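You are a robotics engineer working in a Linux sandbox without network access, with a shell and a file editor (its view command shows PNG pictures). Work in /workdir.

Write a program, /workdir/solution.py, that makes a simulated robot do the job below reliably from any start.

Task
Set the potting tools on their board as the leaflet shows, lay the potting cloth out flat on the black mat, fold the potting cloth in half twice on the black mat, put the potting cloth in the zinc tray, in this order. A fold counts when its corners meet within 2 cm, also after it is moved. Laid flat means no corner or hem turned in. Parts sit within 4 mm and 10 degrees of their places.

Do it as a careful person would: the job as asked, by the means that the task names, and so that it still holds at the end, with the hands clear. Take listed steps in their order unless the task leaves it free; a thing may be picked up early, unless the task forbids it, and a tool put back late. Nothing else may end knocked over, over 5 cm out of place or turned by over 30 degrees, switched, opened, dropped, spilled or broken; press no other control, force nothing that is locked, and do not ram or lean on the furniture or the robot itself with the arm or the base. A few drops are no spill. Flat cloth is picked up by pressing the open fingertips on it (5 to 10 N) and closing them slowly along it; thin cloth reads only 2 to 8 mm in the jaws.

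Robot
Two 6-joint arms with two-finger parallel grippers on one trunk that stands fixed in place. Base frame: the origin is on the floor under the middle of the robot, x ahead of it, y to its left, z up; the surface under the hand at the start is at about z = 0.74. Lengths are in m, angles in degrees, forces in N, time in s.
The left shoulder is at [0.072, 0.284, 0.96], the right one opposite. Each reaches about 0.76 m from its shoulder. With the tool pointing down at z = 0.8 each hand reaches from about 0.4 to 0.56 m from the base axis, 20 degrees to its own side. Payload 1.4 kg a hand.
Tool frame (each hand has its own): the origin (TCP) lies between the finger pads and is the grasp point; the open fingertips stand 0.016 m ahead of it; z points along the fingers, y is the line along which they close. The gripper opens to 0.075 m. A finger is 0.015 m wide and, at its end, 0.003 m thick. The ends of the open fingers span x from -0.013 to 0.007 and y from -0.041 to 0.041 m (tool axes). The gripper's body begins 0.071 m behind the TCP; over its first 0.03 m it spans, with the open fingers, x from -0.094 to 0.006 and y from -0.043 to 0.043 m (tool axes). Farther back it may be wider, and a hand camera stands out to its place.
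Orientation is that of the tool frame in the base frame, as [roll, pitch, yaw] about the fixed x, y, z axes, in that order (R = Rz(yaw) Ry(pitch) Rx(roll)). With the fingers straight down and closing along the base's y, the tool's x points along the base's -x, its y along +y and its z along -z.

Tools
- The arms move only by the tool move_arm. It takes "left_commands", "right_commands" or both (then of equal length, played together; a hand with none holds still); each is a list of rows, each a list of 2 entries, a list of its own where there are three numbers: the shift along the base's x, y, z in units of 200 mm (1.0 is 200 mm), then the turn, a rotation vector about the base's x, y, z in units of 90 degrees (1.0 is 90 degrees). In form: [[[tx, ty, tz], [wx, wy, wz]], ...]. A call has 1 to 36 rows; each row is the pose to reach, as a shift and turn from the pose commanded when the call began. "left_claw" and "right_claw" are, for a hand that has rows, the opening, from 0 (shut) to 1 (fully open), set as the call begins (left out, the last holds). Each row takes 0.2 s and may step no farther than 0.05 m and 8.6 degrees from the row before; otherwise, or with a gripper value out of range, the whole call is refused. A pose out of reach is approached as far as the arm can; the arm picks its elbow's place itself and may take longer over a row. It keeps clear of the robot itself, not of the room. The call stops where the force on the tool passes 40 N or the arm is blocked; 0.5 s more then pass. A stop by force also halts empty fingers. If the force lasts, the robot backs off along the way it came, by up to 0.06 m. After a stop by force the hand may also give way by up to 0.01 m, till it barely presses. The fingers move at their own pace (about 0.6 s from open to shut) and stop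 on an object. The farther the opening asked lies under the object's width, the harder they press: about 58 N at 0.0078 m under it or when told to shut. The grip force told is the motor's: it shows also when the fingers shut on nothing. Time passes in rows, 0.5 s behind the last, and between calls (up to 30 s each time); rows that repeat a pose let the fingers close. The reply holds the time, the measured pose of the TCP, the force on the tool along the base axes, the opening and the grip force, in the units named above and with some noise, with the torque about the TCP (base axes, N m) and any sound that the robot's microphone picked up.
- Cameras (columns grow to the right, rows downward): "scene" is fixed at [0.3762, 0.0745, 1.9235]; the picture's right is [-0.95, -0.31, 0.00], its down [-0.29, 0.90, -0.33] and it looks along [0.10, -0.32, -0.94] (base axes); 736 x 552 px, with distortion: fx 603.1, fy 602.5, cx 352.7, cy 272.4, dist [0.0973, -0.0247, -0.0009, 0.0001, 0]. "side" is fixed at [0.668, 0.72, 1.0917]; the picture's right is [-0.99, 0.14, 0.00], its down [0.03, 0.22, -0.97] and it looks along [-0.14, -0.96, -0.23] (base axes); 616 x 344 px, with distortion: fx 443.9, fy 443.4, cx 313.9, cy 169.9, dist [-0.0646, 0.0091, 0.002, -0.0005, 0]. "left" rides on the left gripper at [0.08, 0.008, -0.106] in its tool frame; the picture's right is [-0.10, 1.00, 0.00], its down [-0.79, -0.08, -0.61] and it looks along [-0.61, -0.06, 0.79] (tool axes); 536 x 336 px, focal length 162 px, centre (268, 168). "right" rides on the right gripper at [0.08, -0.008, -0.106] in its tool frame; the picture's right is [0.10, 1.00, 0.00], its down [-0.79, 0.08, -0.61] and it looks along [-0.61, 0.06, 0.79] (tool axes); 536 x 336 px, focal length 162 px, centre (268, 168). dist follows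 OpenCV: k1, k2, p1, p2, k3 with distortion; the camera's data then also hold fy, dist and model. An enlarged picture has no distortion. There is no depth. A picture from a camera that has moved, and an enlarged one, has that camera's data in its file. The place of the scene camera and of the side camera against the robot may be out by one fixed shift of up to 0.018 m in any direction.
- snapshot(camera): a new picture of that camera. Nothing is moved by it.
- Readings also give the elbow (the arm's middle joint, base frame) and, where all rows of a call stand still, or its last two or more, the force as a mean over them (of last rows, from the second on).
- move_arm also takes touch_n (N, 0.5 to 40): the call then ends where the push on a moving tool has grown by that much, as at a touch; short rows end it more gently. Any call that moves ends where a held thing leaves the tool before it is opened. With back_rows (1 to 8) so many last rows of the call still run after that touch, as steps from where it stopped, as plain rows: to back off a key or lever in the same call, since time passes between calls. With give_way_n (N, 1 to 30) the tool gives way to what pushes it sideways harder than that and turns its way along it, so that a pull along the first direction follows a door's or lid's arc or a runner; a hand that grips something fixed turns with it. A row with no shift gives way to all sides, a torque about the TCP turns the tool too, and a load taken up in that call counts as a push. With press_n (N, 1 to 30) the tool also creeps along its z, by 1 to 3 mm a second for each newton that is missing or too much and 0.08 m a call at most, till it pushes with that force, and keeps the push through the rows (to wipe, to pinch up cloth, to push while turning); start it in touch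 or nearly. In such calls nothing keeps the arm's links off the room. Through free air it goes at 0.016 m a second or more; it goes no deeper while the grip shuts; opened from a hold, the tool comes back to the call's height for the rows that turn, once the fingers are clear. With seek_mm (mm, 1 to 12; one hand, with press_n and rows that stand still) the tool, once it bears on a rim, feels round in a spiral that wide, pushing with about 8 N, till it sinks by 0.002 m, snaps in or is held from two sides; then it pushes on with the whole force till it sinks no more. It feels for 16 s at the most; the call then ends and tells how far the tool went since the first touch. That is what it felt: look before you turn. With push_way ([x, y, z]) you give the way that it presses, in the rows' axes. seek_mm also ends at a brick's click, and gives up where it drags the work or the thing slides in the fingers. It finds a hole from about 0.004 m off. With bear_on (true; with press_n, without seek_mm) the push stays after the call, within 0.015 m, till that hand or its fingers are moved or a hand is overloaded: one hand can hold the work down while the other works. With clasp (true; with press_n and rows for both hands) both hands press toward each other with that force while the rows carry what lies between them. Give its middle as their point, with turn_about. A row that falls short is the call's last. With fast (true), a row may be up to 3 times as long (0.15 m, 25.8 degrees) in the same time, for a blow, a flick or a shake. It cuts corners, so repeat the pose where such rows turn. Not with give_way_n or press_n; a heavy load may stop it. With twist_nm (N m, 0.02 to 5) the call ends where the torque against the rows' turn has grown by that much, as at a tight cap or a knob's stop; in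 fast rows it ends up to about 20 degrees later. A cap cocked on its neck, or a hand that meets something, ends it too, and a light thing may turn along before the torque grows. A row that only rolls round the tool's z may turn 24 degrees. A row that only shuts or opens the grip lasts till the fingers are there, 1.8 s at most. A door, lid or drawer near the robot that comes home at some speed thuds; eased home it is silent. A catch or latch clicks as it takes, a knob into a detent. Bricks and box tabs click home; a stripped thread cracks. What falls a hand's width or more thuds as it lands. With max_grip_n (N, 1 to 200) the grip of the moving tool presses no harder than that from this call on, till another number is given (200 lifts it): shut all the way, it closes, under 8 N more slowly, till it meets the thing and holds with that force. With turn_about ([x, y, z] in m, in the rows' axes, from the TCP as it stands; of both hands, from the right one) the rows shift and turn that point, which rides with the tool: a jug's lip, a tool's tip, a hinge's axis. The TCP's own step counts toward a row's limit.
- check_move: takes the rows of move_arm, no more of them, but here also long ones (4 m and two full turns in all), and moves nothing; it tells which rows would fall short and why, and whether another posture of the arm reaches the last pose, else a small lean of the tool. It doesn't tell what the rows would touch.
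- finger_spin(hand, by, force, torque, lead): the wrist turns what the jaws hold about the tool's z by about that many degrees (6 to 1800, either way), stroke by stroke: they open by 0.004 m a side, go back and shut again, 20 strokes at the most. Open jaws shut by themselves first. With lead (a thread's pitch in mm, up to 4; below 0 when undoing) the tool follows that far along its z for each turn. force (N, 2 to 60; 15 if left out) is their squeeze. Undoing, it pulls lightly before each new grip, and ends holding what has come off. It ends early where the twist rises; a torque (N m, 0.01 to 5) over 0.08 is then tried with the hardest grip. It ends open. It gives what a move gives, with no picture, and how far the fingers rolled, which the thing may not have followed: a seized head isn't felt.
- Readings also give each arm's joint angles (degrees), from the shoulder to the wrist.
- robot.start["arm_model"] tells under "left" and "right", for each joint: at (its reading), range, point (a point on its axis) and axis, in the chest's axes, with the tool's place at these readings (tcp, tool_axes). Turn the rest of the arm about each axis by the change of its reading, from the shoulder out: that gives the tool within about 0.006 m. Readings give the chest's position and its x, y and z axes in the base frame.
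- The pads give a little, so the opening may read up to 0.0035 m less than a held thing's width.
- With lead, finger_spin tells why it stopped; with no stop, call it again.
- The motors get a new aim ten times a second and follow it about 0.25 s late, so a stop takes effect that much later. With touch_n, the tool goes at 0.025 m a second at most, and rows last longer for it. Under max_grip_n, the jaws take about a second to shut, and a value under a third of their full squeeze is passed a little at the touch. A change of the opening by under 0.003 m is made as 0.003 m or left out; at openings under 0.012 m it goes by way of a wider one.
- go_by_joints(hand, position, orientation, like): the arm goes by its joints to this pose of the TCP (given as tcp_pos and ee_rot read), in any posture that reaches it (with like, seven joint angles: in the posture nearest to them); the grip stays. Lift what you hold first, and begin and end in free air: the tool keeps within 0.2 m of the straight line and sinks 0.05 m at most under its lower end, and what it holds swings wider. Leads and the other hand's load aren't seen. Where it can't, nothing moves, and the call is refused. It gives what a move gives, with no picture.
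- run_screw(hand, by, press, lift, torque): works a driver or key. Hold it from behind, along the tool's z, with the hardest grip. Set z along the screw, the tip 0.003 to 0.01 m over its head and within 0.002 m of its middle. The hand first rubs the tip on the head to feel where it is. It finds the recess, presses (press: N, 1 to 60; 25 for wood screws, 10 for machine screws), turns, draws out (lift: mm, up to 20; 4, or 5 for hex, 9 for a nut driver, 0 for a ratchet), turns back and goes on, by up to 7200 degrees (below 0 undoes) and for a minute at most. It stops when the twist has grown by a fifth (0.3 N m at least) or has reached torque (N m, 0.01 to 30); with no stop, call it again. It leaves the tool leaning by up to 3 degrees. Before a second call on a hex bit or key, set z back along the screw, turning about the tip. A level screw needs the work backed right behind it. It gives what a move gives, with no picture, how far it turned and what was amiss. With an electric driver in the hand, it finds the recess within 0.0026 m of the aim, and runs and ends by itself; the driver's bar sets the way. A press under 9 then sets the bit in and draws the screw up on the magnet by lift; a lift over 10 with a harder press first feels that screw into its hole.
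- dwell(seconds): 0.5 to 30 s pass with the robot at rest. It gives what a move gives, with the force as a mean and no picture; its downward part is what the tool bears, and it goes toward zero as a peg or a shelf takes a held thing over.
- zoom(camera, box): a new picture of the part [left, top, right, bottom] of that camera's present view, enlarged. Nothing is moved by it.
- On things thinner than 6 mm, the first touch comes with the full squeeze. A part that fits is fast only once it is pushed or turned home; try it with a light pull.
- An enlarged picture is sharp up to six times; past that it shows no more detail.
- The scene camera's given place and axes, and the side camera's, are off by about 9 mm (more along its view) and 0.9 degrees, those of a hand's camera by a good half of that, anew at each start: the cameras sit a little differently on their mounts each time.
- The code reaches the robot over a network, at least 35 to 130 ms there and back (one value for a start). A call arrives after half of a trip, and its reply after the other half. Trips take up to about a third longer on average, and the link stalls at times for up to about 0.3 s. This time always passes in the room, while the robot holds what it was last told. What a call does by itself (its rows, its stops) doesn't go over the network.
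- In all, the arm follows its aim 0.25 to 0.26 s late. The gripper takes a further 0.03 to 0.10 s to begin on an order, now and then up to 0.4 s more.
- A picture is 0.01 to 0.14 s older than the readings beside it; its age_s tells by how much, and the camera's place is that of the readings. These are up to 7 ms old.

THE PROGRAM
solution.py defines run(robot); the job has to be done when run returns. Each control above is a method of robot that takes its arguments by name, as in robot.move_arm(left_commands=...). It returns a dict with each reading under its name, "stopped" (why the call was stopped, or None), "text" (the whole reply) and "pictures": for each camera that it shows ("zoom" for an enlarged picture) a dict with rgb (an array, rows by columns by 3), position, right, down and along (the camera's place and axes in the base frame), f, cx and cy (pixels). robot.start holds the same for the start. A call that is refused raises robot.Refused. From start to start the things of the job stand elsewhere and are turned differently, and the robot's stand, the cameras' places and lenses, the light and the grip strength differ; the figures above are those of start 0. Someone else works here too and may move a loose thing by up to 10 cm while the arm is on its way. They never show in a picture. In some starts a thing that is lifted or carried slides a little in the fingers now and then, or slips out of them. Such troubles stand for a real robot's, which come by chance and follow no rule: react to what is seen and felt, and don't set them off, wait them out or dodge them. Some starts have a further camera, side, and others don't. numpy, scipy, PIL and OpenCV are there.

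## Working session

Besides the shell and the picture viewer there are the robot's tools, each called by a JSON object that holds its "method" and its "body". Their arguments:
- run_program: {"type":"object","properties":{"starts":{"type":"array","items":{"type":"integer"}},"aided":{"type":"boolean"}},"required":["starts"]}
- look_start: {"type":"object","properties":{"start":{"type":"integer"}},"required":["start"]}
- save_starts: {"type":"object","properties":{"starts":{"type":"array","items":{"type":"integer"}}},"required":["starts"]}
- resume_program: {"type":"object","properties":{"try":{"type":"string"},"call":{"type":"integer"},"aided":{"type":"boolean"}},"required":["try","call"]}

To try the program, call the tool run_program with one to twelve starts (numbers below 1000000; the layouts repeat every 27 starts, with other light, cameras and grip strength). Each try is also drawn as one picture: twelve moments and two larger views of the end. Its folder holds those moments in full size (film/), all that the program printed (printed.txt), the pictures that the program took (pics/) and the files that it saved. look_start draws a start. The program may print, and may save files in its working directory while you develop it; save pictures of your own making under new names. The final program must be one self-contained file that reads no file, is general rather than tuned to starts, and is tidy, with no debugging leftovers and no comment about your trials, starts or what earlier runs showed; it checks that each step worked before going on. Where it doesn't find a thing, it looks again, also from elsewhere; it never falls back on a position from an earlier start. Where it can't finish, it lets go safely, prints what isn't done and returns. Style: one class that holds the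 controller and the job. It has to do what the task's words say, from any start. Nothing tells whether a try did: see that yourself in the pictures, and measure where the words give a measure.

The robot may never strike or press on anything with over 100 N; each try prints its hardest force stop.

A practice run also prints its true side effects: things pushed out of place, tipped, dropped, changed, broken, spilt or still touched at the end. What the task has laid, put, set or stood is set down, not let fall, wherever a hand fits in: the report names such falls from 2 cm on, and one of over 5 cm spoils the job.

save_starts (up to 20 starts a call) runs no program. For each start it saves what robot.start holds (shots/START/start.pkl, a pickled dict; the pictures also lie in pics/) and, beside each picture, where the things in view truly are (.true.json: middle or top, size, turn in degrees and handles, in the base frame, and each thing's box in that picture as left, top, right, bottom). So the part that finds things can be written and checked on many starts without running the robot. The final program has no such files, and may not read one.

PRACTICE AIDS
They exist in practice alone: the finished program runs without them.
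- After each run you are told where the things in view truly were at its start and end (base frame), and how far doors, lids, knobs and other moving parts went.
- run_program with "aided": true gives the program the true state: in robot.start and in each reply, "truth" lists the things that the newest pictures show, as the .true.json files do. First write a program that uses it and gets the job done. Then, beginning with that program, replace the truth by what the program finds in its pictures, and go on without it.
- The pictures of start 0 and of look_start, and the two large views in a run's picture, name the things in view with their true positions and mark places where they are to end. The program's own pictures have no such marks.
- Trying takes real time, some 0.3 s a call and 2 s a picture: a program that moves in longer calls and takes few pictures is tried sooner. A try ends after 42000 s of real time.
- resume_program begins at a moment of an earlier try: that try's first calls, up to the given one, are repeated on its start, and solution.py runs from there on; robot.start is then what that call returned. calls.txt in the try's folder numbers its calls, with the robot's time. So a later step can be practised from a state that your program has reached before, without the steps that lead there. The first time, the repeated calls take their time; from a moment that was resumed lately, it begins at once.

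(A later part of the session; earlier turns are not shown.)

{"method": "run_program", "body": {"starts": [135,141,143,162,168,170,139,152,150,155,157,160], "aided": true}}

```text
start 135: the program ran to its end; ended at 1008 s after 690 calls; force stops 1, the hardest at 40 N; side effects: none; picture: runs/089_start135/film.png
truly, at the start (base frame, m): tool board middle [0.71, -0.031, 0.75], turned -32.0 degrees; red mini spade middle [0.221, -0.808, 0.753], turned 48.0 degrees; yellow mini rake middle [0.099, -0.701, 0.754], turned 48.0 degrees; blue mini brush middle [0.259, -0.846, 0.753], turned 48.0 degrees; purple mini dibber middle [0.139, -0.737, 0.753], turned 48.0 degrees; white mini fork middle [0.181, -0.772, 0.753], turned 48.0 degrees; squeeze bottle middle [0.295, -0.7, 0.807], turned -42.0 degrees; air blower middle [0.35, -0.749, 0.8], turned -42.0 degrees; sealed powder tub middle [0.24, -0.65, 0.767], turned -42.0 degrees; twine spool middle [0.185, -0.601, 0.769], turned -42.0 degrees; potting cloth middle [0.306, -0.308, 0.765], its own corners [[0.324, -0.184, 0.75], [0.304, -0.301, 0.743], [0.292, -0.449, 0.743], [0.31, -0.214, 0.779]], 21% lying open; black mat top [0.379, -0.308, 0.742], turned -135.0 degrees; kit tray top [0.211, -0.738, 0.744], turned -42.0 degrees; zinc tray middle [0.211, -0.738, 0.748], turned -42.0 degrees
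truly, at the end (base frame, m): tool board middle [0.707, 0.003, 0.75], turned -25.0 degrees; red mini spade middle [0.234, -0.822, 0.753], turned 50.0 degrees; yellow mini rake middle [0.654, -0.092, 0.764], turned -25.0 degrees; blue mini brush middle [0.67, -0.055, 0.763], turned -25.0 degrees; purple mini dibber middle [0.687, -0.019, 0.763], turned -25.0 degrees; white mini fork middle [0.706, 0.017, 0.763], turned -25.0 degrees; squeeze bottle middle [0.724, 0.145, 0.811], turned -16.0 degrees; air blower middle [0.8, 0.111, 0.804], turned -21.0 degrees; sealed powder tub middle [0.697, 0.081, 0.772], turned -23.0 degrees; twine spool middle [0.772, 0.046, 0.773], turned -23.0 degrees; potting cloth middle [0.306, -0.308, 0.765], its own corners [[0.324, -0.184, 0.75], [0.304, -0.301, 0.743], [0.292, -0.449, 0.743], [0.31, -0.214, 0.779]], 21% lying open; black mat top [0.379, -0.308, 0.742], turned -135.0 degrees; kit tray top [0.211, -0.739, 0.744], turned -42.0 degrees; zinc tray middle [0.211, -0.739, 0.748], turned -42.0 degrees

start 141: the program ran to its end; ended at 1500 s after 1400 calls; force stops 3, the hardest at 42 N; side effects: kit rake is still touched; picture: runs/089_start141/film.png
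truly, at the start (base frame, m): tool board middle [0.202, 0.525, 0.751], turned -40.0 degrees; red mini spade middle [0.477, 0.034, 0.755], turned -43.0 degrees; yellow mini rake middle [0.587, 0.152, 0.756], turned -43.0 degrees; blue mini brush middle [0.438, -0.004, 0.755], turned -43.0 degrees; purple mini dibber middle [0.55, 0.113, 0.755], turned -43.0 degrees; white mini fork middle [0.514, 0.072, 0.755], turned -43.0 degrees; squeeze bottle middle [0.583, -0.044, 0.808], turned -133.0 degrees; air blower middle [0.532, -0.098, 0.801], turned -133.0 degrees; sealed powder tub middle [0.634, 0.01, 0.768], turned -133.0 degrees; twine spool middle [0.685, 0.064, 0.77], turned -133.0 degrees; potting cloth middle [0.408, 0.31, 0.766], its own corners [[0.274, 0.296, 0.743], [0.392, 0.304, 0.743], [0.561, 0.289, 0.743], [0.351, 0.321, 0.77]], 19% lying open; black mat top [0.379, 0.308, 0.742], turned -45.0 degrees; kit tray top [0.547, 0.042, 0.745], turned -133.0 degrees
truly, at the end (base frame, m): tool board middle [0.166, 0.565, 0.75], turned -41.0 degrees; red mini spade middle [0.071, 0.496, 0.766], turned -37.0 degrees; yellow mini rake middle [0.095, 0.52, 0.77], turned -41.0 degrees; blue mini brush middle [0.438, -0.004, 0.755], turned -43.0 degrees; purple mini dibber middle [0.142, 0.577, 0.769], turned -42.0 degrees; white mini fork middle [0.514, 0.072, 0.755], turned -43.0 degrees; squeeze bottle middle [0.587, -0.049, 0.807], turned -137.0 degrees; air blower middle [0.532, -0.098, 0.801], turned -133.0 degrees; sealed powder tub middle [0.642, -0.003, 0.768], turned -133.0 degrees; twine spool middle [0.685, 0.064, 0.77], turned -133.0 degrees; potting cloth middle [0.408, 0.31, 0.766], its own corners [[0.274, 0.296, 0.743], [0.392, 0.304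, 0.743], [0.561, 0.289, 0.743], [0.351, 0.321, 0.77]], 19% lying open; kit tray top [0.547, 0.042, 0.745], turned -133.0 degrees; leaflet middle [0.326, 0.829, 0.873], turned -43.0 degrees

start 143: the program ran to its end; ended at 2541 s after 1403 calls; force stops 0; side effects: potting cloth is still touched; picture: runs/089_start143/film.png
truly, at the start (base frame, m): tool board middle [0.191, 0.478, 0.751], turned -102.0 degrees; red mini spade middle [0.574, -0.119, 0.754], turned 36.0 degrees; yellow mini rake middle [0.479, 0.012, 0.756], turned 36.0 degrees; blue mini brush middle [0.604, -0.164, 0.754], turned 36.0 degrees; purple mini dibber middle [0.51, -0.032, 0.755], turned 36.0 degrees; white mini fork middle [0.543, -0.074, 0.754], turned 36.0 degrees; squeeze bottle middle [0.671, -0.029, 0.808], turned -54.0 degrees; air blower middle [0.714, -0.089, 0.8], turned -54.0 degrees; sealed powder tub middle [0.628, 0.031, 0.769], turned -54.0 degrees; twine spool middle [0.584, 0.091, 0.771], turned -54.0 degrees; potting cloth middle [0.408, 0.239, 0.766], its own corners [[0.274, 0.225, 0.743], [0.392, 0.233, 0.743], [0.561, 0.218, 0.743], [0.351, 0.25, 0.77]], 19% lying open; black mat top [0.379, 0.238, 0.742], turned -45.0 degrees; kit tray top [0.58, -0.048, 0.745], turned -54.0 degrees
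truly, at the end (base frame, m): tool board middle [0.14, 0.561, 0.751], turned -103.0 degrees; red mini spade middle [-0.003, 0.6, 0.764], turned -103.0 degrees; yellow mini rake middle [0.035, 0.59, 0.765], turned -103.0 degrees; blue mini brush middle [0.075, 0.584, 0.764], turned -103.0 degrees; purple mini dibber middle [0.112, 0.574, 0.764], turned -103.0 degrees; white mini fork middle [0.149, 0.564, 0.764], turned -104.0 degrees; squeeze bottle middle [0.28, 0.572, 0.813], turned -105.0 degrees; air blower middle [0.263, 0.491, 0.806], turned -102.0 degrees; sealed powder tub middle [0.214, 0.589, 0.773], turned -104.0 degrees; twine spool middle [0.195, 0.507, 0.774], turned -102.0 degrees; potting cloth middle [0.321, 0.268, 0.75], its own corners [[0.413, 0.361, 0.743], [0.465, 0.116, 0.755], [0.281, 0.163, 0.744], [0.348, 0.34, 0.764]], 54% lying open; black mat top [0.379, 0.238, 0.742], turned -45.0 degrees; kit tray top [0.628, -0.15, 0.744], turned -53.0 degrees; zinc tray middle [0.628, -0.15, 0.748], turned -53.0 degrees; leaflet middle [0.372, 0.746, 0.873], turned -42.0 degrees

start 162: the program ran to its end; ended at 2542 s after 1533 calls; force stops 1, the hardest at 40 N; side effects: none; picture: runs/089_start162/film.png
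truly, at the start (base frame, m): tool board middle [0.71, -0.031, 0.75], turned -32.0 degrees; red mini spade middle [0.221, -0.808, 0.753], turned 48.0 degrees; yellow mini rake middle [0.1, -0.701, 0.754], turned 48.0 degrees; blue mini brush middle [0.26, -0.845, 0.753], turned 48.0 degrees; purple mini dibber middle [0.139, -0.737, 0.753], turned 48.0 degrees; white mini fork middle [0.181, -0.772, 0.753], turned 48.0 degrees; squeeze bottle middle [0.295, -0.699, 0.807], turned -42.0 degrees; air blower middle [0.35, -0.749, 0.8], turned -42.0 degrees; sealed powder tub middle [0.24, -0.65, 0.767], turned -42.0 degrees; twine spool middle [0.185, -0.601, 0.769], turned -42.0 degrees; potting cloth middle [0.306, -0.308, 0.765], its own corners [[0.324, -0.184, 0.75], [0.304, -0.301, 0.743], [0.292, -0.449, 0.743], [0.31, -0.214, 0.779]], 21% lying open; black mat top [0.379, -0.308, 0.742], turned -135.0 degrees; kit tray top [0.211, -0.738, 0.744], turned -42.0 degrees; zinc tray middle [0.211, -0.738, 0.748], turned -42.0 degrees
truly, at the end (base frame, m): tool board middle [0.595, 0.074, 0.75], turned -20.0 degrees; red mini spade middle [0.537, -0.066, 0.763], turned -20.0 degrees; yellow mini rake middle [0.549, -0.027, 0.764], turned -20.0 degrees; blue mini brush middle [0.563, 0.012, 0.763], turned -20.0 degrees; purple mini dibber middle [0.58, 0.05, 0.763], turned -20.0 degrees; white mini fork middle [0.595, 0.087, 0.763], turned -20.0 degrees; squeeze bottle middle [0.603, 0.218, 0.811], turned -19.0 degrees; air blower middle [0.681, 0.189, 0.804], turned -20.0 degrees; sealed powder tub middle [0.579, 0.151, 0.772], turned -22.0 degrees; twine spool middle [0.657, 0.123, 0.773], turned -20.0 degrees; potting cloth middle [0.48, -0.309, 0.746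], its own corners [[0.542, -0.103, 0.741], [0.638, -0.447, 0.747], [0.361, -0.527, 0.743], [0.298, -0.166, 0.756]], 74% lying open; black mat top [0.379, -0.308, 0.742], turned -135.0 degrees; kit tray top [0.21, -0.74, 0.744], turned -42.0 degrees; zinc tray middle [0.21, -0.74, 0.748], turned -42.0 degrees

start 168: the program ran to its end; ended at 2554 s after 1560 calls; force stops 2, the hardest at 40 N; side effects: potting cloth is still touched; picture: runs/089_start168/film.png
truly, at the start (base frame, m): tool board middle [0.202, 0.525, 0.751], turned -40.0 degrees; red mini spade middle [0.477, 0.034, 0.755], turned -43.0 degrees; yellow mini rake middle [0.587, 0.152, 0.756], turned -43.0 degrees; blue mini brush middle [0.438, -0.004, 0.755], turned -43.0 degrees; purple mini dibber middle [0.55, 0.113, 0.755], turned -43.0 degrees; white mini fork middle [0.514, 0.072, 0.755], turned -43.0 degrees; squeeze bottle middle [0.583, -0.044, 0.808], turned -133.0 degrees; air blower middle [0.532, -0.098, 0.801], turned -133.0 degrees; sealed powder tub middle [0.634, 0.01, 0.768], turned -133.0 degrees; twine spool middle [0.685, 0.064, 0.77], turned -133.0 degrees; potting cloth middle [0.408, 0.31, 0.766], its own corners [[0.274, 0.296, 0.743], [0.392, 0.304, 0.743], [0.561, 0.289, 0.743], [0.351, 0.321, 0.77]], 19% lying open; black mat top [0.379, 0.308, 0.742], turned -45.0 degrees; kit tray top [0.547, 0.042, 0.745], turned -133.0 degrees
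truly, at the end (base frame, m): tool board middle [0.124, 0.594, 0.75], turned -41.0 degrees; red mini spade middle [0.022, 0.485, 0.763], turned -41.0 degrees; yellow mini rake middle [0.048, 0.514, 0.764], turned -41.0 degrees; blue mini brush middle [0.072, 0.548, 0.763], turned -41.0 degrees; purple mini dibber middle [0.099, 0.576, 0.763], turned -42.0 degrees; white mini fork middle [0.127, 0.605, 0.763], turned -42.0 degrees; squeeze bottle middle [0.181, 0.723, 0.811], turned -44.0 degrees; air blower middle [0.245, 0.671, 0.804], turned -43.0 degrees; sealed powder tub middle [0.135, 0.673, 0.772], turned -41.0 degrees; twine spool middle [0.214, 0.636, 0.785], turned -29.0 degrees; potting cloth middle [0.365, 0.138, 0.756], its own corners [[0.39, 0.12, 0.743], [0.447, 0.207, 0.743], [0.366, 0.132, 0.743], [0.312, 0.056, 0.744]], 27% lying open; black mat top [0.379, 0.308, 0.742], turned -45.0 degrees; kit tray top [0.598, -0.012, 0.744], turned -135.0 degrees; zinc tray middle [0.598, -0.012, 0.748], turned -135.0 degrees

start 170: the program ran to its end; ended at 14 s after 13 calls; force stops 0; side effects: none; picture: runs/089_start170/film.png
truly, at the start (base frame, m): tool board middle [0.191, 0.478, 0.751], turned -102.0 degrees; red mini spade middle [0.574, -0.119, 0.754], turned 36.0 degrees; yellow mini rake middle [0.479, 0.012, 0.756], turned 36.0 degrees; blue mini brush middle [0.604, -0.164, 0.754], turned 36.0 degrees; purple mini dibber middle [0.51, -0.032, 0.755], turned 36.0 degrees; white mini fork middle [0.543, -0.074, 0.754], turned 36.0 degrees; squeeze bottle middle [0.671, -0.029, 0.808], turned -54.0 degrees; air blower middle [0.714, -0.089, 0.8], turned -54.0 degrees; sealed powder tub middle [0.628, 0.031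, 0.769], turned -54.0 degrees; twine spool middle [0.584, 0.091, 0.771], turned -54.0 degrees; potting cloth middle [0.408, 0.239, 0.766], its own corners [[0.274, 0.225, 0.743], [0.392, 0.233, 0.743], [0.561, 0.218, 0.743], [0.351, 0.25, 0.77]], 19% lying open; black mat top [0.379, 0.238, 0.742], turned -45.0 degrees; kit tray top [0.58, -0.048, 0.745], turned -54.0 degrees; leaflet middle [0.364, 0.732, 0.873], turned -45.0 degrees
truly, at the end (base frame, m): tool board middle [0.191, 0.478, 0.751], turned -102.0 degrees; red mini spade middle [0.574, -0.119, 0.754], turned 36.0 degrees; yellow mini rake middle [0.479, 0.012, 0.756], turned 36.0 degrees; blue mini brush middle [0.604, -0.164, 0.754], turned 36.0 degrees; purple mini dibber middle [0.51, -0.032, 0.755], turned 36.0 degrees; white mini fork middle [0.543, -0.074, 0.754], turned 36.0 degrees; squeeze bottle middle [0.671, -0.029, 0.808], turned -54.0 degrees; air blower middle [0.714, -0.089, 0.8], turned -54.0 degrees; sealed powder tub middle [0.628, 0.031, 0.769], turned -54.0 degrees; twine spool middle [0.584, 0.091, 0.771], turned -54.0 degrees; potting cloth middle [0.408, 0.239, 0.766], its own corners [[0.274, 0.225, 0.743], [0.392, 0.233, 0.743], [0.561, 0.218, 0.743], [0.351, 0.25, 0.77]], 19% lying open; kit tray top [0.58, -0.048, 0.745], turned -54.0 degrees; leaflet middle [0.364, 0.732, 0.873], turned -45.0 degrees

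start 139: the program ran to its end; ended at 2553 s after 1616 calls; force stops 0; side effects: none; picture: runs/089_start139/film.png
truly, at the start (base frame, m): tool board middle [0.463, 0.447, 0.751], turned 4.0 degrees; red mini spade middle [0.459, -0.204, 0.754], turned -76.0 degrees; yellow mini rake middle [0.616, -0.163, 0.756], turned -76.0 degrees; blue mini brush middle [0.406, -0.216, 0.754], turned -76.0 degrees; purple mini dibber middle [0.563, -0.176, 0.755], turned -76.0 degrees; white mini fork middle [0.512, -0.191, 0.755], turned -76.0 degrees; squeeze bottle middle [0.508, -0.327, 0.808], turned -166.0 degrees; air blower middle [0.437, -0.345, 0.8], turned -166.0 degrees; sealed powder tub middle [0.58, -0.308, 0.768], turned -166.0 degrees; twine spool middle [0.651, -0.289, 0.77], turned -166.0 degrees; potting cloth middle [0.575, 0.129, 0.765], its own corners [[0.484, 0.213, 0.751], [0.563, 0.134, 0.743], [0.667, 0.026, 0.743], [0.54, 0.199, 0.773]], 20% lying open; black mat top [0.536, 0.1, 0.742], turned -90.0 degrees; kit tray top [0.523, -0.235, 0.745], turned -166.0 degrees; zinc tray middle [0.523, -0.235, 0.749], turned -166.0 degrees
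truly, at the end (base frame, m): tool board middle [0.461, 0.485, 0.751], turned 4.0 degrees; red mini spade middle [0.465, 0.337, 0.765], turned 4.0 degrees; yellow mini rake middle [0.461, 0.377, 0.766], turned 4.0 degrees; blue mini brush middle [0.458, 0.414, 0.764], turned 4.0 degrees; purple mini dibber middle [0.454, 0.455, 0.764], turned 4.0 degrees; white mini fork middle [0.455, 0.496, 0.764], turned 4.0 degrees; squeeze bottle middle [0.409, 0.617, 0.811], turned 4.0 degrees; air blower middle [0.493, 0.626, 0.804], turned 4.0 degrees; sealed powder tub middle [0.413, 0.547, 0.772], turned -2.0 degrees; twine spool middle [0.496, 0.554, 0.774], turned 3.0 degrees; potting cloth middle [0.55, 0.067, 0.743], its own corners [[0.359, 0.248, 0.743], [0.425, -0.061, 0.749], [0.731, -0.118, 0.745], [0.728, 0.254, 0.743]], 97% lying open; black mat top [0.536, 0.1, 0.742], turned -90.0 degrees; kit tray top [0.543, -0.337, 0.744], turned -166.0 degrees

start 152: the program ran to its end; ended at 2535 s after 1502 calls; force stops 0; side effects: none; picture: runs/089_start152/film.png
truly, at the start (base frame, m): tool board middle [0.461, 0.298, 0.751], turned -112.0 degrees; red mini spade middle [0.61, -0.527, 0.753], turned 103.0 degrees; yellow mini rake middle [0.453, -0.564, 0.754], turned 103.0 degrees; blue mini brush middle [0.663, -0.517, 0.753], turned 103.0 degrees; purple mini dibber middle [0.505, -0.552, 0.753], turned 103.0 degrees; white mini fork middle [0.558, -0.538, 0.753], turned 103.0 degrees; squeeze bottle middle [0.565, -0.403, 0.807], turned 13.0 degrees; air blower middle [0.637, -0.387, 0.8], turned 13.0 degrees; sealed powder tub middle [0.493, -0.42, 0.767], turned 13.0 degrees; twine spool middle [0.421, -0.436, 0.769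], turned 13.0 degrees; potting cloth middle [0.507, -0.035, 0.765], its own corners [[0.425, 0.06, 0.743], [0.491, -0.026, 0.743], [0.563, -0.165, 0.743], [0.447, 0.042, 0.751]], 19% lying open; black mat top [0.486, -0.05, 0.742], turned -90.0 degrees; kit tray top [0.548, -0.494, 0.744], turned 13.0 degrees; zinc tray middle [0.548, -0.494, 0.748], turned 13.0 degrees
truly, at the end (base frame, m): tool board middle [0.468, 0.312, 0.751], turned -112.0 degrees; red mini spade middle [0.33, 0.372, 0.764], turned -112.0 degrees; yellow mini rake middle [0.369, 0.359, 0.765], turned -113.0 degrees; blue mini brush middle [0.406, 0.345, 0.764], turned -112.0 degrees; purple mini dibber middle [0.442, 0.33, 0.764], turned -112.0 degrees; white mini fork middle [0.479, 0.313, 0.764], turned -112.0 degrees; squeeze bottle middle [0.609, 0.301, 0.812], turned -111.0 degrees; air blower middle [0.576, 0.222, 0.806], turned -113.0 degrees; sealed powder tub middle [0.543, 0.326, 0.772], turned -113.0 degrees; twine spool middle [0.513, 0.249, 0.774], turned -112.0 degrees; potting cloth middle [0.504, -0.085, 0.744], its own corners [[0.714, -0.225, 0.743], [0.648, 0.113, 0.76], [0.288, 0.063, 0.745], [0.375, -0.276, 0.741]], 97% lying open; black mat top [0.486, -0.05, 0.742], turned -90.0 degrees; kit tray top [0.548, -0.494, 0.744], turned 13.0 degrees

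start 150: the program ran to its end; ended at 2512 s after 1558 calls; force stops 0; side effects: none; picture: runs/089_start150/film.png
truly, at the start (base frame, m): tool board middle [0.48, 0.474, 0.751], turned -18.0 degrees; red mini spade middle [0.518, -0.341, 0.754], turned 47.0 degrees; yellow mini rake middle [0.399, -0.231, 0.756], turned 47.0 degrees; blue mini brush middle [0.556, -0.38, 0.754], turned 47.0 degrees; purple mini dibber middle [0.438, -0.268, 0.754], turned 47.0 degrees; white mini fork middle [0.479, -0.304, 0.754], turned 47.0 degrees; squeeze bottle middle [0.595, -0.235, 0.808], turned -43.0 degrees; air blower middle [0.649, -0.285, 0.801], turned -43.0 degrees; sealed powder tub middle [0.541, -0.184, 0.769], turned -43.0 degrees; twine spool middle [0.487, -0.133, 0.771], turned -43.0 degrees; potting cloth middle [0.537, 0.123, 0.771], its own corners [[0.449, 0.182, 0.758], [0.531, 0.113, 0.743], [0.652, 0.045, 0.743], [0.47, 0.192, 0.779]], 17% lying open; black mat top [0.486, 0.15, 0.742], turned -90.0 degrees; kit tray top [0.51, -0.271, 0.745], turned -43.0 degrees; zinc tray middle [0.51, -0.271, 0.749], turned -43.0 degrees
truly, at the end (base frame, m): tool board middle [0.497, 0.509, 0.751], turned -16.0 degrees; red mini spade middle [0.451, 0.368, 0.765], turned -16.0 degrees; yellow mini rake middle [0.46, 0.407, 0.766], turned -16.0 degrees; blue mini brush middle [0.471, 0.445, 0.765], turned -16.0 degrees; purple mini dibber middle [0.483, 0.483, 0.764], turned -17.0 degrees; white mini fork middle [0.497, 0.522, 0.764], turned -16.0 degrees; squeeze bottle middle [0.495, 0.653, 0.811], turned 155.0 degrees; air blower middle [0.575, 0.63, 0.804], turned -176.0 degrees; sealed powder tub middle [0.476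, 0.585, 0.772], turned -156.0 degrees; twine spool middle [0.557, 0.563, 0.774], turned 164.0 degrees; potting cloth middle [0.524, -0.278, 0.749], its own corners [[0.498, -0.16, 0.756], [0.508, -0.154, 0.759], [0.5, -0.152, 0.752], [0.495, -0.158, 0.746]], 27% lying open; black mat top [0.486, 0.15, 0.742], turned -90.0 degrees; kit tray top [0.511, -0.279, 0.745], turned -42.0 degrees

start 155: the program ran to its end; ended at 2121 s after 1281 calls; force stops 0; side effects: none; picture: runs/089_start155/film.png
truly, at the start (base frame, m): tool board middle [0.423, 0.352, 0.751], turned 14.0 degrees; red mini spade middle [0.595, -0.318, 0.755], turned -177.0 degrees; yellow mini rake middle [0.605, -0.48, 0.755], turned -177.0 degrees; blue mini brush middle [0.595, -0.264, 0.755], turned -177.0 degrees; purple mini dibber middle [0.603, -0.426, 0.754], turned -177.0 degrees; white mini fork middle [0.598, -0.372, 0.754], turned -177.0 degrees; squeeze bottle middle [0.466, -0.342, 0.808], turned 93.0 degrees; air blower middle [0.462, -0.268, 0.802], turned 93.0 degrees; sealed powder tub middle [0.47, -0.416, 0.768], turned 93.0 degrees; twine spool middle [0.474, -0.49, 0.769], turned 93.0 degrees; potting cloth middle [0.38, -0.008, 0.762], its own corners [[0.308, 0.091, 0.743], [0.37, 0.005, 0.743], [0.441, -0.151, 0.743], [0.339, 0.066, 0.752]], 19% lying open; black mat top [0.386, -0.05, 0.742], turned -90.0 degrees; kit tray top [0.553, -0.374, 0.745], turned 93.0 degrees; zinc tray middle [0.553, -0.374, 0.749], turned 93.0 degrees
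truly, at the end (base frame, m): tool board middle [0.423, 0.352, 0.751], turned 14.0 degrees; red mini spade middle [0.454, 0.207, 0.765], turned 14.0 degrees; yellow mini rake middle [0.444, 0.246, 0.766], turned 15.0 degrees; blue mini brush middle [0.434, 0.283, 0.764], turned 14.0 degrees; purple mini dibber middle [0.423, 0.323, 0.764], turned 16.0 degrees; white mini fork middle [0.416, 0.36, 0.764], turned 14.0 degrees; squeeze bottle middle [0.349, 0.474, 0.811], turned 11.0 degrees; air blower middle [0.43, 0.494, 0.804], turned 14.0 degrees; sealed powder tub middle [0.365, 0.406, 0.772], turned 13.0 degrees; twine spool middle [0.448, 0.426, 0.774], turned 13.0 degrees; potting cloth middle [0.551, -0.373, 0.748], its own corners [[0.497, -0.26, 0.753], [0.497, -0.263, 0.751], [0.501, -0.265, 0.757], [0.505, -0.255, 0.752]], 27% lying open; black mat top [0.386, -0.05, 0.742], turned -90.0 degrees; kit tray top [0.556, -0.379, 0.745], turned 94.0 degrees

start 157: the program ran to its end; ended at 2551 s after 1826 calls; force stops 1, the hardest at 40 N; side effects: potting cloth is still touched; picture: runs/089_start157/film.png
truly, at the start (base frame, m): tool board middle [0.507, 0.335, 0.752], turned -18.0 degrees; red mini spade middle [0.571, -0.34, 0.754], turned 81.0 degrees; yellow mini rake middle [0.411, -0.314, 0.755], turned 81.0 degrees; blue mini brush middle [0.624, -0.351, 0.754], turned 81.0 degrees; purple mini dibber middle [0.464, -0.324, 0.754], turned 81.0 degrees; white mini fork middle [0.518, -0.33, 0.754], turned 81.0 degrees; squeeze bottle middle [0.575, -0.209, 0.809], turned -9.0 degrees; air blower middle [0.648, -0.221, 0.802], turned -9.0 degrees; sealed powder tub middle [0.502, -0.196, 0.769], turned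 -9.0 degrees; twine spool middle [0.429, -0.184, 0.771], turned -9.0 degrees; potting cloth middle [0.507, 0.031, 0.766], its own corners [[0.403, 0.115, 0.743], [0.492, 0.038, 0.743], [0.601, -0.092, 0.743], [0.475, 0.079, 0.77]], 19% lying open; black mat top [0.486, 0.05, 0.742], turned -90.0 degrees; kit tray top [0.525, -0.286, 0.745], turned -9.0 degrees; zinc tray middle [0.525, -0.286, 0.749], turned -9.0 degrees
truly, at the end (base frame, m): tool board middle [0.533, 0.448, 0.751], turned -16.0 degrees; red mini spade middle [0.489, 0.307, 0.765], turned -16.0 degrees; yellow mini rake middle [0.498, 0.346, 0.766], turned -16.0 degrees; blue mini brush middle [0.509, 0.384, 0.764], turned -15.0 degrees; purple mini dibber middle [0.52, 0.423, 0.764], turned -16.0 degrees; white mini fork middle [0.532, 0.461, 0.764], turned -16.0 degrees; squeeze bottle middle [0.529, 0.591, 0.811], turned -16.0 degrees; air blower middle [0.609, 0.569, 0.804], turned -16.0 degrees; sealed powder tub middle [0.51, 0.524, 0.772], turned -16.0 degrees; twine spool middle [0.591, 0.501, 0.774], turned -13.0 degrees; potting cloth middle [0.49, 0.055, 0.744], its own corners [[0.666, 0.247, 0.743], [0.305, 0.224, 0.755], [0.316, -0.134, 0.748], [0.675, -0.115, 0.743]], 98% lying open; black mat top [0.486, 0.05, 0.742], turned -90.0 degrees; kit tray top [0.507, -0.378, 0.744], turned -9.0 degrees

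start 160: the program ran to its end; ended at 2516 s after 1458 calls; force stops 0; side effects: none; picture: runs/089_start160/film.png
truly, at the start (base frame, m): tool board middle [0.403, 0.68, 0.75], turned -60.0 degrees; red mini spade middle [0.622, -0.174, 0.754], turned 124.0 degrees; yellow mini rake middle [0.488, -0.265, 0.755], turned 125.0 degrees; blue mini brush middle [0.668, -0.145, 0.754], turned 124.0 degrees; purple mini dibber middle [0.534, -0.235, 0.754], turned 124.0 degrees; white mini fork middle [0.577, -0.204, 0.754], turned 124.0 degrees; squeeze bottle middle [0.536, -0.075, 0.808], turned 34.0 degrees; air blower middle [0.597, -0.034, 0.802], turned 34.0 degrees; sealed powder tub middle [0.474, -0.116, 0.769], turned 34.0 degrees; twine spool middle [0.413, -0.157, 0.77], turned 34.0 degrees; potting cloth middle [0.411, 0.271, 0.766], its own corners [[0.296, 0.319, 0.745], [0.404, 0.267, 0.743], [0.534, 0.191, 0.743], [0.336, 0.323, 0.762]], 19% lying open; black mat top [0.386, 0.25, 0.742], turned -90.0 degrees; kit tray top [0.552, -0.166, 0.745], turned 34.0 degrees; zinc tray middle [0.552, -0.166, 0.749], turned 34.0 degrees
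truly, at the end (base frame, m): tool board middle [0.403, 0.68, 0.75], turned -60.0 degrees; red mini spade middle [0.272, 0.612, 0.763], turned -60.0 degrees; yellow mini rake middle [0.304, 0.633, 0.764], turned -60.0 degrees; blue mini brush middle [0.338, 0.653, 0.763], turned -61.0 degrees; purple mini dibber middle [0.374, 0.673, 0.763], turned -60.0 degrees; white mini fork middle [0.41, 0.691, 0.763], turned -60.0 degrees; squeeze bottle middle [0.501, 0.784, 0.811], turned -59.0 degrees; air blower middle [0.541, 0.711, 0.804], turned -60.0 degrees; sealed powder tub middle [0.44, 0.75, 0.772], turned -61.0 degrees; twine spool middle [0.482, 0.677, 0.773], turned -58.0 degrees; potting cloth middle [0.574, -0.183, 0.747], its own corners [[0.584, -0.057, 0.746], [0.591, -0.061, 0.747], [0.579, -0.062, 0.757], [0.578, -0.058, 0.745]], 27% lying open; black mat top [0.386, 0.25, 0.742], turned -90.0 degrees; kit tray top [0.568, -0.193, 0.744], turned 34.0 degrees
```

```bash
cd /workdir; python sm.py runs/089_* | cut -c1-520; for d in runs/089_*; do echo "== $d"; grep -E "^(STOWED|FORCED|BUG|INTERRUPTED|UNDONE|survey|calib)" $d/dev.txt | cut -c1-130 | tr '\n' ';'; echo; done
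```

```text
_start135 
_start139 <items 1090> R0:.19 R1:.23 R2:.54 R3:.49 S5[s101>s96] R9:.76 S5[s93>s60] R15:.87 R16:.69 S5[s106>s7] <flat 1811> <fold1 1860> <strip 2026> R39:.50 S4[s166>s154] R44:.61 S5[s110>s56] R50:.88 R51:.75 S1[s68>s68]
_start141 
_start143 <items 840> R0:.19 R1:.22 R2:.52 R3:.58 S5[s58>m18] R9:.98 R10:.82 S5[s138>n5] <flat 1503> <fold1 1559> <strip 1621> <fold2 1694> R35:.26 R36:.24 R37:.33 R38:.49 R39:.35 R40:.38 R41:.28 R42:.45 R43:.26 R44:.22 R45:.61
_start150 <items 889> R0:.18 R1:.28 R2:.28 S5[s76>n6] <flat 1191> <fold1 1243> <strip 1371> <fold2 1437> R29:.26 R30:.28 R31:.27 R32:.38 R33:.41 S5[s100>s52] R39:.87 S7[s71>m3] <flat 2134> <fold1 2187> <strip 2287> <fold2 2360>
_start152 <items 832> R0:.18 R1:.52 R2:.68 S1[s162>s162] R4:.68 S8[s74>m19] R13:1.01 R14:.77 S5[s69>m3] <flat 1478> <fold1 1526> <strip 1656> R35:.43 R36:.44 R37:.33 R38:.31 R39:.28 R40:.31 R41:.27 R42:.36 R43:.37 R44:.36 S3[s130>s130] R48:.69 R49:.64 R50:.60 S2[s76>m27]
_start155 <items 885> R0:.19 R1:.37 R2:.56 R3:.51 S1[s105>s105] R5:.78 S9[s60>m12] R15:1.00 R16:.76 S1[s96>s96] R18:.77 S5[s110>m5] <flat 1745> <fold1 1793> <strip 1900> <fold2 1970>
_start157 <items 1209> R0:.19 R1:.39 S6[s136>s8] <flat 1483> <fold1 1542> <strip 1697> <fold2 1761> R30:.23 R31:.31 R32:.32 R33:.35 R34:.38 R35:.40 R36:.75 S9[s119>s22] R46:.98 S2[s54>m16]
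_start160 <items 933> R0:.19 R1:.17 R2:.52 R3:.50 S4[s122>s113] R8:.71 S3[s96>s7] <flat 1396> <fold1 1445> <strip 1547> <fold2 1616> R33:.26 R34:.24 R35:.45 R36:.66 R37:.59 S5[s79>m5] <flat 2190> <fold1 2239> <strip 2340> <fold2 2406>
_start162 <items 840> R0:.21 R1:.31 R2:.65 R3:.50 R4:.45 R5:.50 R6:.64 S7[s111>s4] <flat 1414> <fold1 1463> <strip 1556> <fold2 1624> R36:.26 R37:.22 R38:.29 R39:.33 R40:.34 R41:.49 R42:.33 R43:.45 R44:.67 R45:.46 S4[m35>m33] R50:.96 R51:.77
_start168 <items 928> R0:.19 R1:.22 R2:.20 R3:.38 R4:.44 R5:.44 R6:.42 R7:.27 R8:.25 R9:.25 R10:.32 R11:.46 R12:.51 R13:.34 R14:.27 R15:.30 R16:.21 R17:.32 R18:.28 R19:.41 R20:.26 R21:.29 R22:.27 R23:.27
_start170 
== runs/089_start135
survey 0.93;calib 2.2;UNDONE ['setting the tools on their board', 'laying out and folding the cloth and putting it in the tray'];
== runs/089_start139
survey 0.88;calib 6.0;UNDONE None;
== runs/089_start141
survey 0.36;survey 0.43;survey 0.49;calib 8.6;UNDONE None;
== runs/089_start143
survey 0.41;survey 0.41;survey 0.43;survey 0.41;calib 2.7;STOWED True LAYERS s [7, 1, 0, 10] out [-6, -1, 0, -4] z [22, 12, 10, 3] MAX 19 ADJ 19;FORCED REDO from tray;UNDONE None;
== runs/089_start150
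survey 0.93;calib 2.8;STOWED True LAYERS s [2, -1, 0, 0] out [-7, 0, 0, -11] z [7, 6, 4, 3] MAX 12 ADJ 11;FORCED REDO from tray;STOWED True LAYERS s [-1, -8, 0, 2] out [-8, 1, 0, -9] z [12, 15, 8, 3] MAX 19 ADJ 12;UNDONE [];
== runs/089_start152
survey 0.96;calib 5.9;UNDONE None;
== runs/089_start155
survey 0.81;calib 2.1;STOWED True LAYERS s [-6, -5, 0, -1] out [-4, 7, 0, -3] z [13, 8, 9, 6] MAX 12 ADJ 12;UNDONE [];
== runs/089_start157
survey 0.86;calib 4.4;STOWED True LAYERS s [-3, -5, 0, 3] out [-4, 1, 0, -6] z [10, 10, 10, 3] MAX 12 ADJ 9;FORCED REDO from tray;UNDONE None;
== runs/089_start160
survey 0.88;calib 1.8;STOWED True LAYERS s [0, -3, 0, 6] out [-4, 1, 0, -2] z [9, 7, 4, 3] MAX 10 ADJ 8;FORCED REDO from tray;STOWED True LAYERS s [3, -8, 0, 5] out [-6, -2, 0, -3] z [15, 5, 4, 3] MAX 16 ADJ 16;UNDONE [];
== runs/089_start162
survey 0.92;calib 2.4;STOWED True LAYERS s [-3, 4, 0, -3] out [-3, -5, 0, 2] z [10, 8, 4, 3] MAX 11 ADJ 9;FORCED REDO from tray;UNDONE None;
== runs/089_start168
survey 0.62;survey 0.63;calib 2.5;UNDONE None;
== runs/089_start170
survey 0.29;survey 0.13;survey 0.38;survey 0.12;survey 0.29;UNDONE ['finding mat, board and tray', 'setting the tools on their board', 'laying out and folding the cloth and putting it in the;
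```

```bash
cd /workdir && ls runs/089_start170/pics runs/089_start141/pics | head -40 | tr '\n' ' '; sed -n 1,256p src/b_vision.py
```

```text
runs/089_start141/pics: 000_left.json 000_left.png 000_right.json 000_right.png 000_scene.json 000_scene.png 000_side.json 000_side.png 005_scene.json 005_scene.png 007_scene.json 007_scene.png 009_scene.json 009_scene.png 013_left.json 013_left.png 015_left.json 015_left.png 018_left.json 018_left.png 020_left.json 020_left.png 023_left.json 023_left.png 025_left.json 025_left.png 027_left.json 027_left.png 030_left.json 030_left.png 032_left.json 032_left.png 036_right.json 036_right.png 039_right.json 039_right.png 041_right.json 041_right.png 044_right.json 

# ---------------------------------------------------------------- colours and outlines

TABLE_GREEN = np.array([105.0, 128.0, 110.0])
# Ranges of log(red / green), log(blue / green) and log(green), with the softness of the first two.
COLOURS = {
    "table": ((-0.32, -0.09), (-0.30, -0.04), (3.6, 9.0), 0.06),
    "mat": ((-0.05, 0.13), (-0.06, 0.16), (3.3, 4.72), 0.05),
    "zinc": ((-0.04, 0.12), (-0.08, 0.12), (4.55, 9.0), 0.05),
    "white": ((-0.07, 0.14), (-0.15, 0.10), (5.05, 9.0), 0.05),
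    "pale": ((-0.10, 0.18), (-0.22, 0.12), (4.6, 9.0), 0.06),
    "grey": ((-0.10, 0.18), (-0.22, 0.14), (3.7, 9.0), 0.06),
    "wood": ((0.17, 0.48), (-0.45, -0.09), (3.6, 5.15), 0.06),
    "red": ((0.65, 2.2), (-0.42, 0.20), (2.6, 5.1), 0.15),
    "orange": ((0.40, 1.3), (-2.2, -0.55), (3.0, 9.0), 0.15),
    "yellow": ((-0.10, 0.36), (-2.5, -0.55), (3.6, 9.0), 0.12),
    "green": ((-2.0, -0.33), (-1.6, -0.28), (2.8, 9.0), 0.1),
    "blue": ((-1.4, -0.1), (0.2, 1.1), (3.2, 9.0), 0.12),
    "purple": ((0.22, 0.9), (0.42, 1.4), (3.0, 9.0), 0.15),
    "tan": ((0.11, 0.42), (-0.75, -0.24), (3.0, 9.0), 0.06),
    "black": ((-0.18, 0.25), (-0.25, 0.25), (0.0, 4.3), 0.1),
}


def colour_gain(rgb):
    """Per-channel gain that brings the table's green to its usual value, or None where too little table shows."""
    f = np.maximum(cv2.blur(rgb.astype(np.float32), (3, 3)), 1)
    red, green, blue = f.transpose(2, 0, 1)
    table = (np.abs(green ** 2 / (red * blue) - 1.55) < 0.33) & (np.abs(np.log(red / blue)) < 0.4) & (green > 50)
    return TABLE_GREEN / np.median(f[table], 0) if table.mean() > 0.01 else None


def develop(cam, gain):
    """Adds the balanced picture and its logarithmic colour coordinates to a camera."""
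    raw = cv2.GaussianBlur(cam.rgb.astype(np.float32), (0, 0), 0.6)
    burnt = np.clip((raw.max(2, keepdims=True) - 235) / 20, 0, 1) * (raw.min(2, keepdims=True) > 225)
    cam.image = (raw * (gain * (1 - burnt) + gain.mean() * burnt)).astype(np.float32)
    logs = np.log(cam.image + 8)
    cam.tones = np.dstack([logs[..., 0] - logs[..., 1], logs[..., 2] - logs[..., 1], logs[..., 1]])
    cam.maps = {}
    return cam


def likeness(cam, colour):
    """How much each pixel has this colour (0 to 1); several colours may be joined by '+'."""
    if colour not in cam.maps:
        if "+" in colour:
            cam.maps[colour] = np.max([likeness(cam, c) for c in colour.split("+")], 0)
        else:
            *ranges, soft = COLOURS[colour]
            inside = [np.minimum(cam.tones[..., i] - low, high - cam.tones[..., i]) / s
                      for i, ((low, high), s) in enumerate(zip(ranges, (soft, soft, 0.25)))]
            cam.maps[colour] = np.clip(np.min(inside, 0) + 0.5, 0, 1).astype(np.float32)
    return cam.maps[colour]


def box_outline(middle, half, step, corner=0.0015):
    """Points on a level rectangle's sides with their outward normals."""
    points, normals = [], []
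    for axis, sign in itertools.product((0, 1), (1, -1)):
        reach = half[1 - axis] - corner
        along = np.linspace(-reach, reach, max(2, int(2 * reach / step) + 1))
        p, n = np.zeros((len(along), 3)), np.zeros((len(along), 3))
        p[:, axis], p[:, 1 - axis], n[:, axis] = sign * half[axis], along, sign
        points.append(p + [middle[0], middle[1], 0])
        normals.append(n)
    return np.concatenate(points), np.concatenate(normals)


def box_grid(middle, half, step, z=0.0):
    xs, ys = (np.linspace(m - h, m + h, max(1, round(2 * h / step) + 1)) if h else [m] for m, h in zip(middle, half))
    return lift_to(np.array(list(itertools.product(xs, ys))), z)


def edge(points, normals, inside, outside=None, tangents=None):
    """A stretch of outline in a thing's own frame, with the colours on its two sides."""
    tangents = np.cross(UP, normals) if tangents is None else tangents
    return NS(points=points, normals=normals, tangents=tangents, inside=inside, outside=outside)


def stands_out(inside, outside, inner, outer):
    """How well an outline shows, by its colour's likeness and by the picture's values on its two sides."""
    step = np.linalg.norm((inner - outer) / (inner + outer + 60), axis=-1)
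    return inside * (1 - 0.4 * outside) * 1.2 * step / (step + 0.025)


def trace(cam, T, edges, reach, hidden=None):
    """Looks for each outline point within reach pixels across the outline; gives model points, pixels and normals."""
    found, tried = [], 0
    offsets = np.arange(-reach - 3, reach + 3.01, 0.5)
    for e in edges:
        P = apply(T, e.points)
        u = project(cam, P)
        usable = in_view(cam, u, 3) & ((P - cam.T[:3, 3]) @ cam.T[:3, 2] > 0.02)
        if hidden is not None:
            usable &= sample(hidden, u[None])[0] == 0
        if not usable.any():
            continue
        P, u = P[usable], u[usable]
        tried += len(P)
        t = project(cam, P + 5e-4 * e.tangents[usable] @ T[:3, :3].T) - u
        m = np.stack([t[:, 1], -t[:, 0]], 1) / (np.linalg.norm(t, axis=1, keepdims=True) + 1e-9)
        m *= np.where(((project(cam, P + 5e-4 * e.normals[usable] @ T[:3, :3].T) - u) * m).sum(1) < 0, -1, 1)[:, None]
        line = u[:, None] + offsets[None, :, None] * m[:, None]

        def sides(colour):
            mean = ndimage.uniform_filter1d(sample(likeness(cam, colour), line), 4, axis=1)
            return mean[:, 2:-9], mean[:, 10:-1]

        profile = sample(cam.image, line)
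        before, after = sides(e.inside)
        if e.outside:
            score = np.minimum(before - after, sides(e.outside)[1] * 1.3)
        else:
            score = stands_out(before, after, profile[:, 2:-9], profile[:, 9:-2])
        score = score * in_view(cam, line[:, 6:-5]) * (1 - 0.25 * np.abs(offsets[6:-5]) / (reach + 3))
        slope = np.linalg.norm(profile[:, 2:] - profile[:, :-2], axis=2)
        rows = np.arange(len(P))[:, None]
        near = np.clip(score.argmax(1)[:, None] + 5 + np.arange(-4, 5), 1, slope.shape[1] - 2)
        peak = near[rows[:, 0], (slope[rows, near] * np.hanning(15)[3:-3]).argmax(1)]
        a, b, c = slope[rows, peak[:, None] + [-1, 0, 1]].T
        offset = offsets[peak + 1] + 0.5 * np.clip(0.5 * (a - c) / np.minimum(a - 2 * b + c, -1e-6), -1, 1)
        good = score.max(1) > 0.35
        found.append((e.points[usable][good], (u + offset[:, None] * m)[good], m[good]))
    if not found:
        return NS(points=np.zeros((0, 3)), pixels=np.zeros((0, 2)), normals=np.zeros((0, 2)), tried=0)
    points, pixels, normals = (np.concatenate(x) for x in zip(*found))
    return NS(points=points, pixels=pixels, normals=normals, tried=tried)


def fit_outlines(views, spread, reaches, start=None, tolerance=1.0):
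    """Fits parameters with a normal prior of this spread; views(v) lists (camera, pose, edges, hidden) to be matched."""
    spread = np.asarray(spread, float)
    v = np.zeros(len(spread)) if start is None else np.asarray(start, float) / spread
    for reach in reaches:
        traces = [trace(cam, T, edges() if callable(edges) else edges, reach, hidden)
                  for cam, T, edges, hidden in views(v * spread)]
        scale = max(reach / 4, 0.5 * tolerance)

        def misses(w):
            return np.concatenate([((project(cam, apply(T, t.points)) - t.pixels) * t.normals).sum(1)
                                   for (cam, T, _, _), t in zip(views(w * spread), traces)])

        for _ in range(4):
            miss = misses(v)
            J = np.stack([(misses(v + 1e-3 * d) - miss) / 1e-3 for d in np.eye(len(v))], 1)
            weight = 1 / (1 + (miss / scale) ** 2) / (3 * scale) ** 2
            information = (J.T * weight) @ J + np.eye(len(v))
            v = v - np.linalg.solve(information, (J.T * weight) @ miss + v)
    good = np.abs(misses(v)) < tolerance
    return NS(v=v * spread, good=int(good.sum()), share=good.sum() / max(1, sum(t.tried for t in traces)),
              covariance=np.linalg.inv(information) * np.outer(spread, spread))


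def nudged(T, v):
    """A pose turned about its own origin by v[:3] and shifted by v[3:], both along the outer axes."""
    return pose(turn(v[:3]) @ T[:3, :3], T[:3, 3] + v[3:6])


def slid(T, v):
    return nudged(T, np.array([0, 0, v[2], v[0], v[1], 0]))


def pattern_scores(cam, pattern, poses):
    """How well a pattern of (points, colour, weight) shows at each of the poses (n x 4 x 4)."""
    total = np.zeros(len(poses))
    for points, colour, weight in pattern:
        image = likeness(cam, colour)
        for i in range(0, len(poses), 8000):
            T = poses[i:i + 8000]
            P = points @ T[:, :3, :3].transpose(0, 2, 1) + T[:, None, :3, 3]
            total[i:i + 8000] += weight * sample(image, project(cam, P)).mean(1)
    return total


def level_poses(places, yaws, base=None):
    """Every place with every heading, as n x 4 x 4 poses; base turns the thing first."""
    R = Rotation.from_rotvec(np.outer(yaws, UP)).as_matrix()
    T = np.tile(np.eye(4), (len(places), len(yaws), 1, 1))
    T[..., :3, :3] = R if base is None else R @ base
    T[..., :3, 3] = np.asarray(places)[:, None]
    return T.reshape(-1, 4, 4)


def best_match(cam, pattern, poses, step, yaw_step, keep=6):
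    """The pose where a pattern shows best, refined round the best candidates, and its score."""
    scores = pattern_scores(cam, pattern, poses)
    best = poses[np.argsort(-scores)[:keep]]
    for _ in range(3):
        step, yaw_step = step / 2, yaw_step / 2
        moves = [np.array(m) * [step, step, yaw_step] for m in itertools.product((0, -1, 1), repeat=3)]
        trials = np.array([[slid(T, m) for m in moves] for T in best])
        scores = pattern_scores(cam, pattern, trials.reshape(-1, 4, 4)).reshape(len(best), -1)
        best = trials[np.arange(len(best)), scores.argmax(1)]
    return best[scores.max(1).argmax()], float(scores.max())


def places_of_colour(cam, colour, z, step, beside=None):
    """Grid places on the level z, over the table's part of the room, where the colour shows, if need be beside another."""
    grid, image = box_grid((0.45, 0.0), (0.5, 1.05), step, z), likeness(cam, colour)
    if beside:
        image = image * (cv2.blur(likeness(cam, beside), (19, 19)) > 0.3)
    return grid[sample(image, project(cam, grid)[None])[0] > 0.4]


# ---------------------------------------------------------------- mat, board, tray and leaflet

TABLE_Z, MAT_Z, TRAY_Z, BOARD_Z = 0.74, 0.742, 0.7445, 0.7608
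MAT_HALF = np.array([0.225, 0.225])
TRAY_HALF, TRAY_RIM = np.array([0.16, 0.145]), 0.012
BOARD_HALF = np.array([0.092, 0.175])
TAGS = {"white": 0.01, "purple": -0.03, "blue": -0.07, "yellow": -0.11, "red": -0.15}
TAG_X, SLOT_X, TAG_HALF = 0.0415, -0.040, np.array([0.032, 0.008])

MAT_EDGES = [edge(*box_outline((0, 0), MAT_HALF, 0.008), "mat", "table")]
TAG_EDGES = [edge(*box_outline((TAG_X, y), TAG_HALF, 0.003), colour, "wood") for colour, y in TAGS.items()]
MAT_PATTERN = [(box_outline((0, 0), MAT_HALF - 0.02, 0.03)[0], "mat", 1.0),
               (box_outline((0, 0), MAT_HALF - 0.02, 0.03)[0], "table", -2.0),
               (box_outline((0, 0), MAT_HALF + 0.02, 0.03)[0], "table", 1.5)]
BOARD_PATTERN = [(box_grid((TAG_X, y), (0.024, 0), 0.016), colour, 0.16) for colour, y in TAGS.items()] + [
    (box_outline((0, 0), BOARD_HALF - 0.008, 0.03)[0], "wood", 0.6),
    (box_outline((0, 0), BOARD_HALF + 0.014, 0.03)[0], "table+mat", 0.5)]
TRAY_PATTERN = [(box_outline((0, 0), TRAY_HALF - 0.012, 0.025)[0], "zinc", 1.0),
                (box_outline((0, 0), TRAY_HALF - 0.012, 0.025)[0], "table", -1.0),
                (box_outline((0, 0), TRAY_HALF + 0.012, 0.025)[0], "zinc", -0.5),
                (box_outline((0, 0), TRAY_HALF + 0.012, 0.025)[0], "table+mat", 1.0)]


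def board_edges(cam, board):
    """The tags, and those of the board's top edges that this camera sees against the table."""
    points, normals = box_outline((0, 0), BOARD_HALF, 0.004)
    far = ((apply(inverse(board), cam.T[:3, 3]) - points) * normals).sum(1) < 0
    return TAG_EDGES + [edge(points[far], normals[far], "wood", "table+mat")]


def find_mat(cam):
    places = box_grid((0.45, 0.0), (0.24, 0.51), 0.03, MAT_Z)
    return best_match(cam, MAT_PATTERN, level_poses(places, np.radians(np.arange(0, 90, 7.5))), 0.03, 0.13)


def find_board(cam, filled=()):
    """The board is sought with one of its tags, or of the handles in its filled slots, on that one's colour."""
    marks = [(colour, x) for colour in ("blue", "purple", "red", "white") for x in (TAG_X, SLOT_X)[:1 + (colour in filled)]]
    poses = np.concatenate([level_poses(places_of_colour(cam, colour, BOARD_Z, 0.01, "wood" * (colour == "white")), np.radians(np.arange(0, 360, 6)))
                            @ pose(p=[-x, -TAGS[colour], 0]) for colour, x in marks])
    pattern = BOARD_PATTERN + [(box_grid((SLOT_X, TAGS[colour]), (0.024, 0), 0.016, 0.008), colour, 0.16) for colour in filled]
    return best_match(cam, pattern, poses, 0.012, 0.1, 12) if len(poses) else (None, 0.0)


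def find_tray(cam, known=None):
    """The tray's pose and score; of its two like headings, the one nearer to a known pose's."""
    places = box_grid(*(((0.45, 0.0), (0.39, 0.9)) if known is None else (known[:2, 3], (0.16, 0.16))), 0.02, TRAY_Z + 0.008)
    yaws = np.radians(np.arange(-90, 90, 9)) + (0 if known is None else heading(known[:, 0]))
    T, score = best_match(cam, TRAY_PATTERN, level_poses(places, yaws), 0.02, 0.16, 12)
    return shifted(T, [0, 0, -0.008]), score
```

```bash
cd /workdir && cat > t145.py <<'E'
exec(open('dev.py').read())
fs=[]
for s,ks in ((170,(0,1,2,3)),(141,(1,3)),(143,(1,)),(168,(1,))):
    L=sorted(glob.glob('runs/089_start%d/pics/*_scene.png'%s));fs+=[L[k] for k in ks]
W=Image.new('RGB',(4*490,2*368))
for i,f in enumerate(fs):
    c=load(f);g=colour_gain(load(os.path.dirname(f)+'/000_scene.png').rgb);develop(c,g);cover(c,np.zeros(c.rgb.shape[:2],np.uint8))
    m,sm=find_mat(c);b,sb=find_board(c);im=np.clip(c.image,0,255).astype(np.uint8).copy()
    for T,h in ((m,MAT_HALF),(b,BOARD_HALF)):
        if T is not None:
            for p in project(c,apply(T,box_outline((0,0),h,.02)[0])): cv2.circle(im,(int(p[0]),int(p[1])),2,(255,0,0),-1)
    print(f,'%.2f %.2f'%(sm,sb),m[:2,3],b[:2,3],np.degrees(heading(b[:,0])),g)
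    W.paste(Image.fromarray(im).resize((490,368)),(i%4*490,i//4*368))
W.save('tmp/m.png')
E
python t145.py
```

```text
runs/089_start170/pics/000_scene.png 0.99 1.19 [0.39   0.2888] [0.2024 0.4964] -103.43239448782708 [1.1105 1.1636 1.2344]
runs/089_start170/pics/005_scene.png 1.17 0.95 [0.3825 0.2625] [0.205  0.4926] -104.41901378043237 [1.1105 1.1636 1.2344]
runs/089_start170/pics/007_scene.png 1.16 0.92 [0.3825 0.2625] [0.207  0.5021] -107.28380275608649 [1.1105 1.1636 1.2344]
runs/089_start170/pics/009_scene.png 1.16 1.07 [0.3937 0.255 ] [0.2073 0.4987] -102.00000000000003 [1.1105 1.1636 1.2344]
runs/089_start141/pics/005_scene.png 1.42 1.30 [0.2288 0.4162] [0.1662 0.5346] -40.56760551217294 [0.9009 0.9481 0.9773]
runs/089_start141/pics/009_scene.png 1.41 1.41 [0.3075 0.3487] [0.1641 0.5317] -37.432394487827075 [0.9009 0.9481 0.9773]
runs/089_start143/pics/005_scene.png 1.44 1.12 [0.375  0.1987] [0.1933 0.4342] -102.71619724391356 [1.0011 1.0132 1.0454]
runs/089_start168/pics/005_scene.png 1.43 1.53 [0.4237 0.2962] [0.2296 0.5117] -38.148591731740595 [1.0678 1.1451 1.2088]
```

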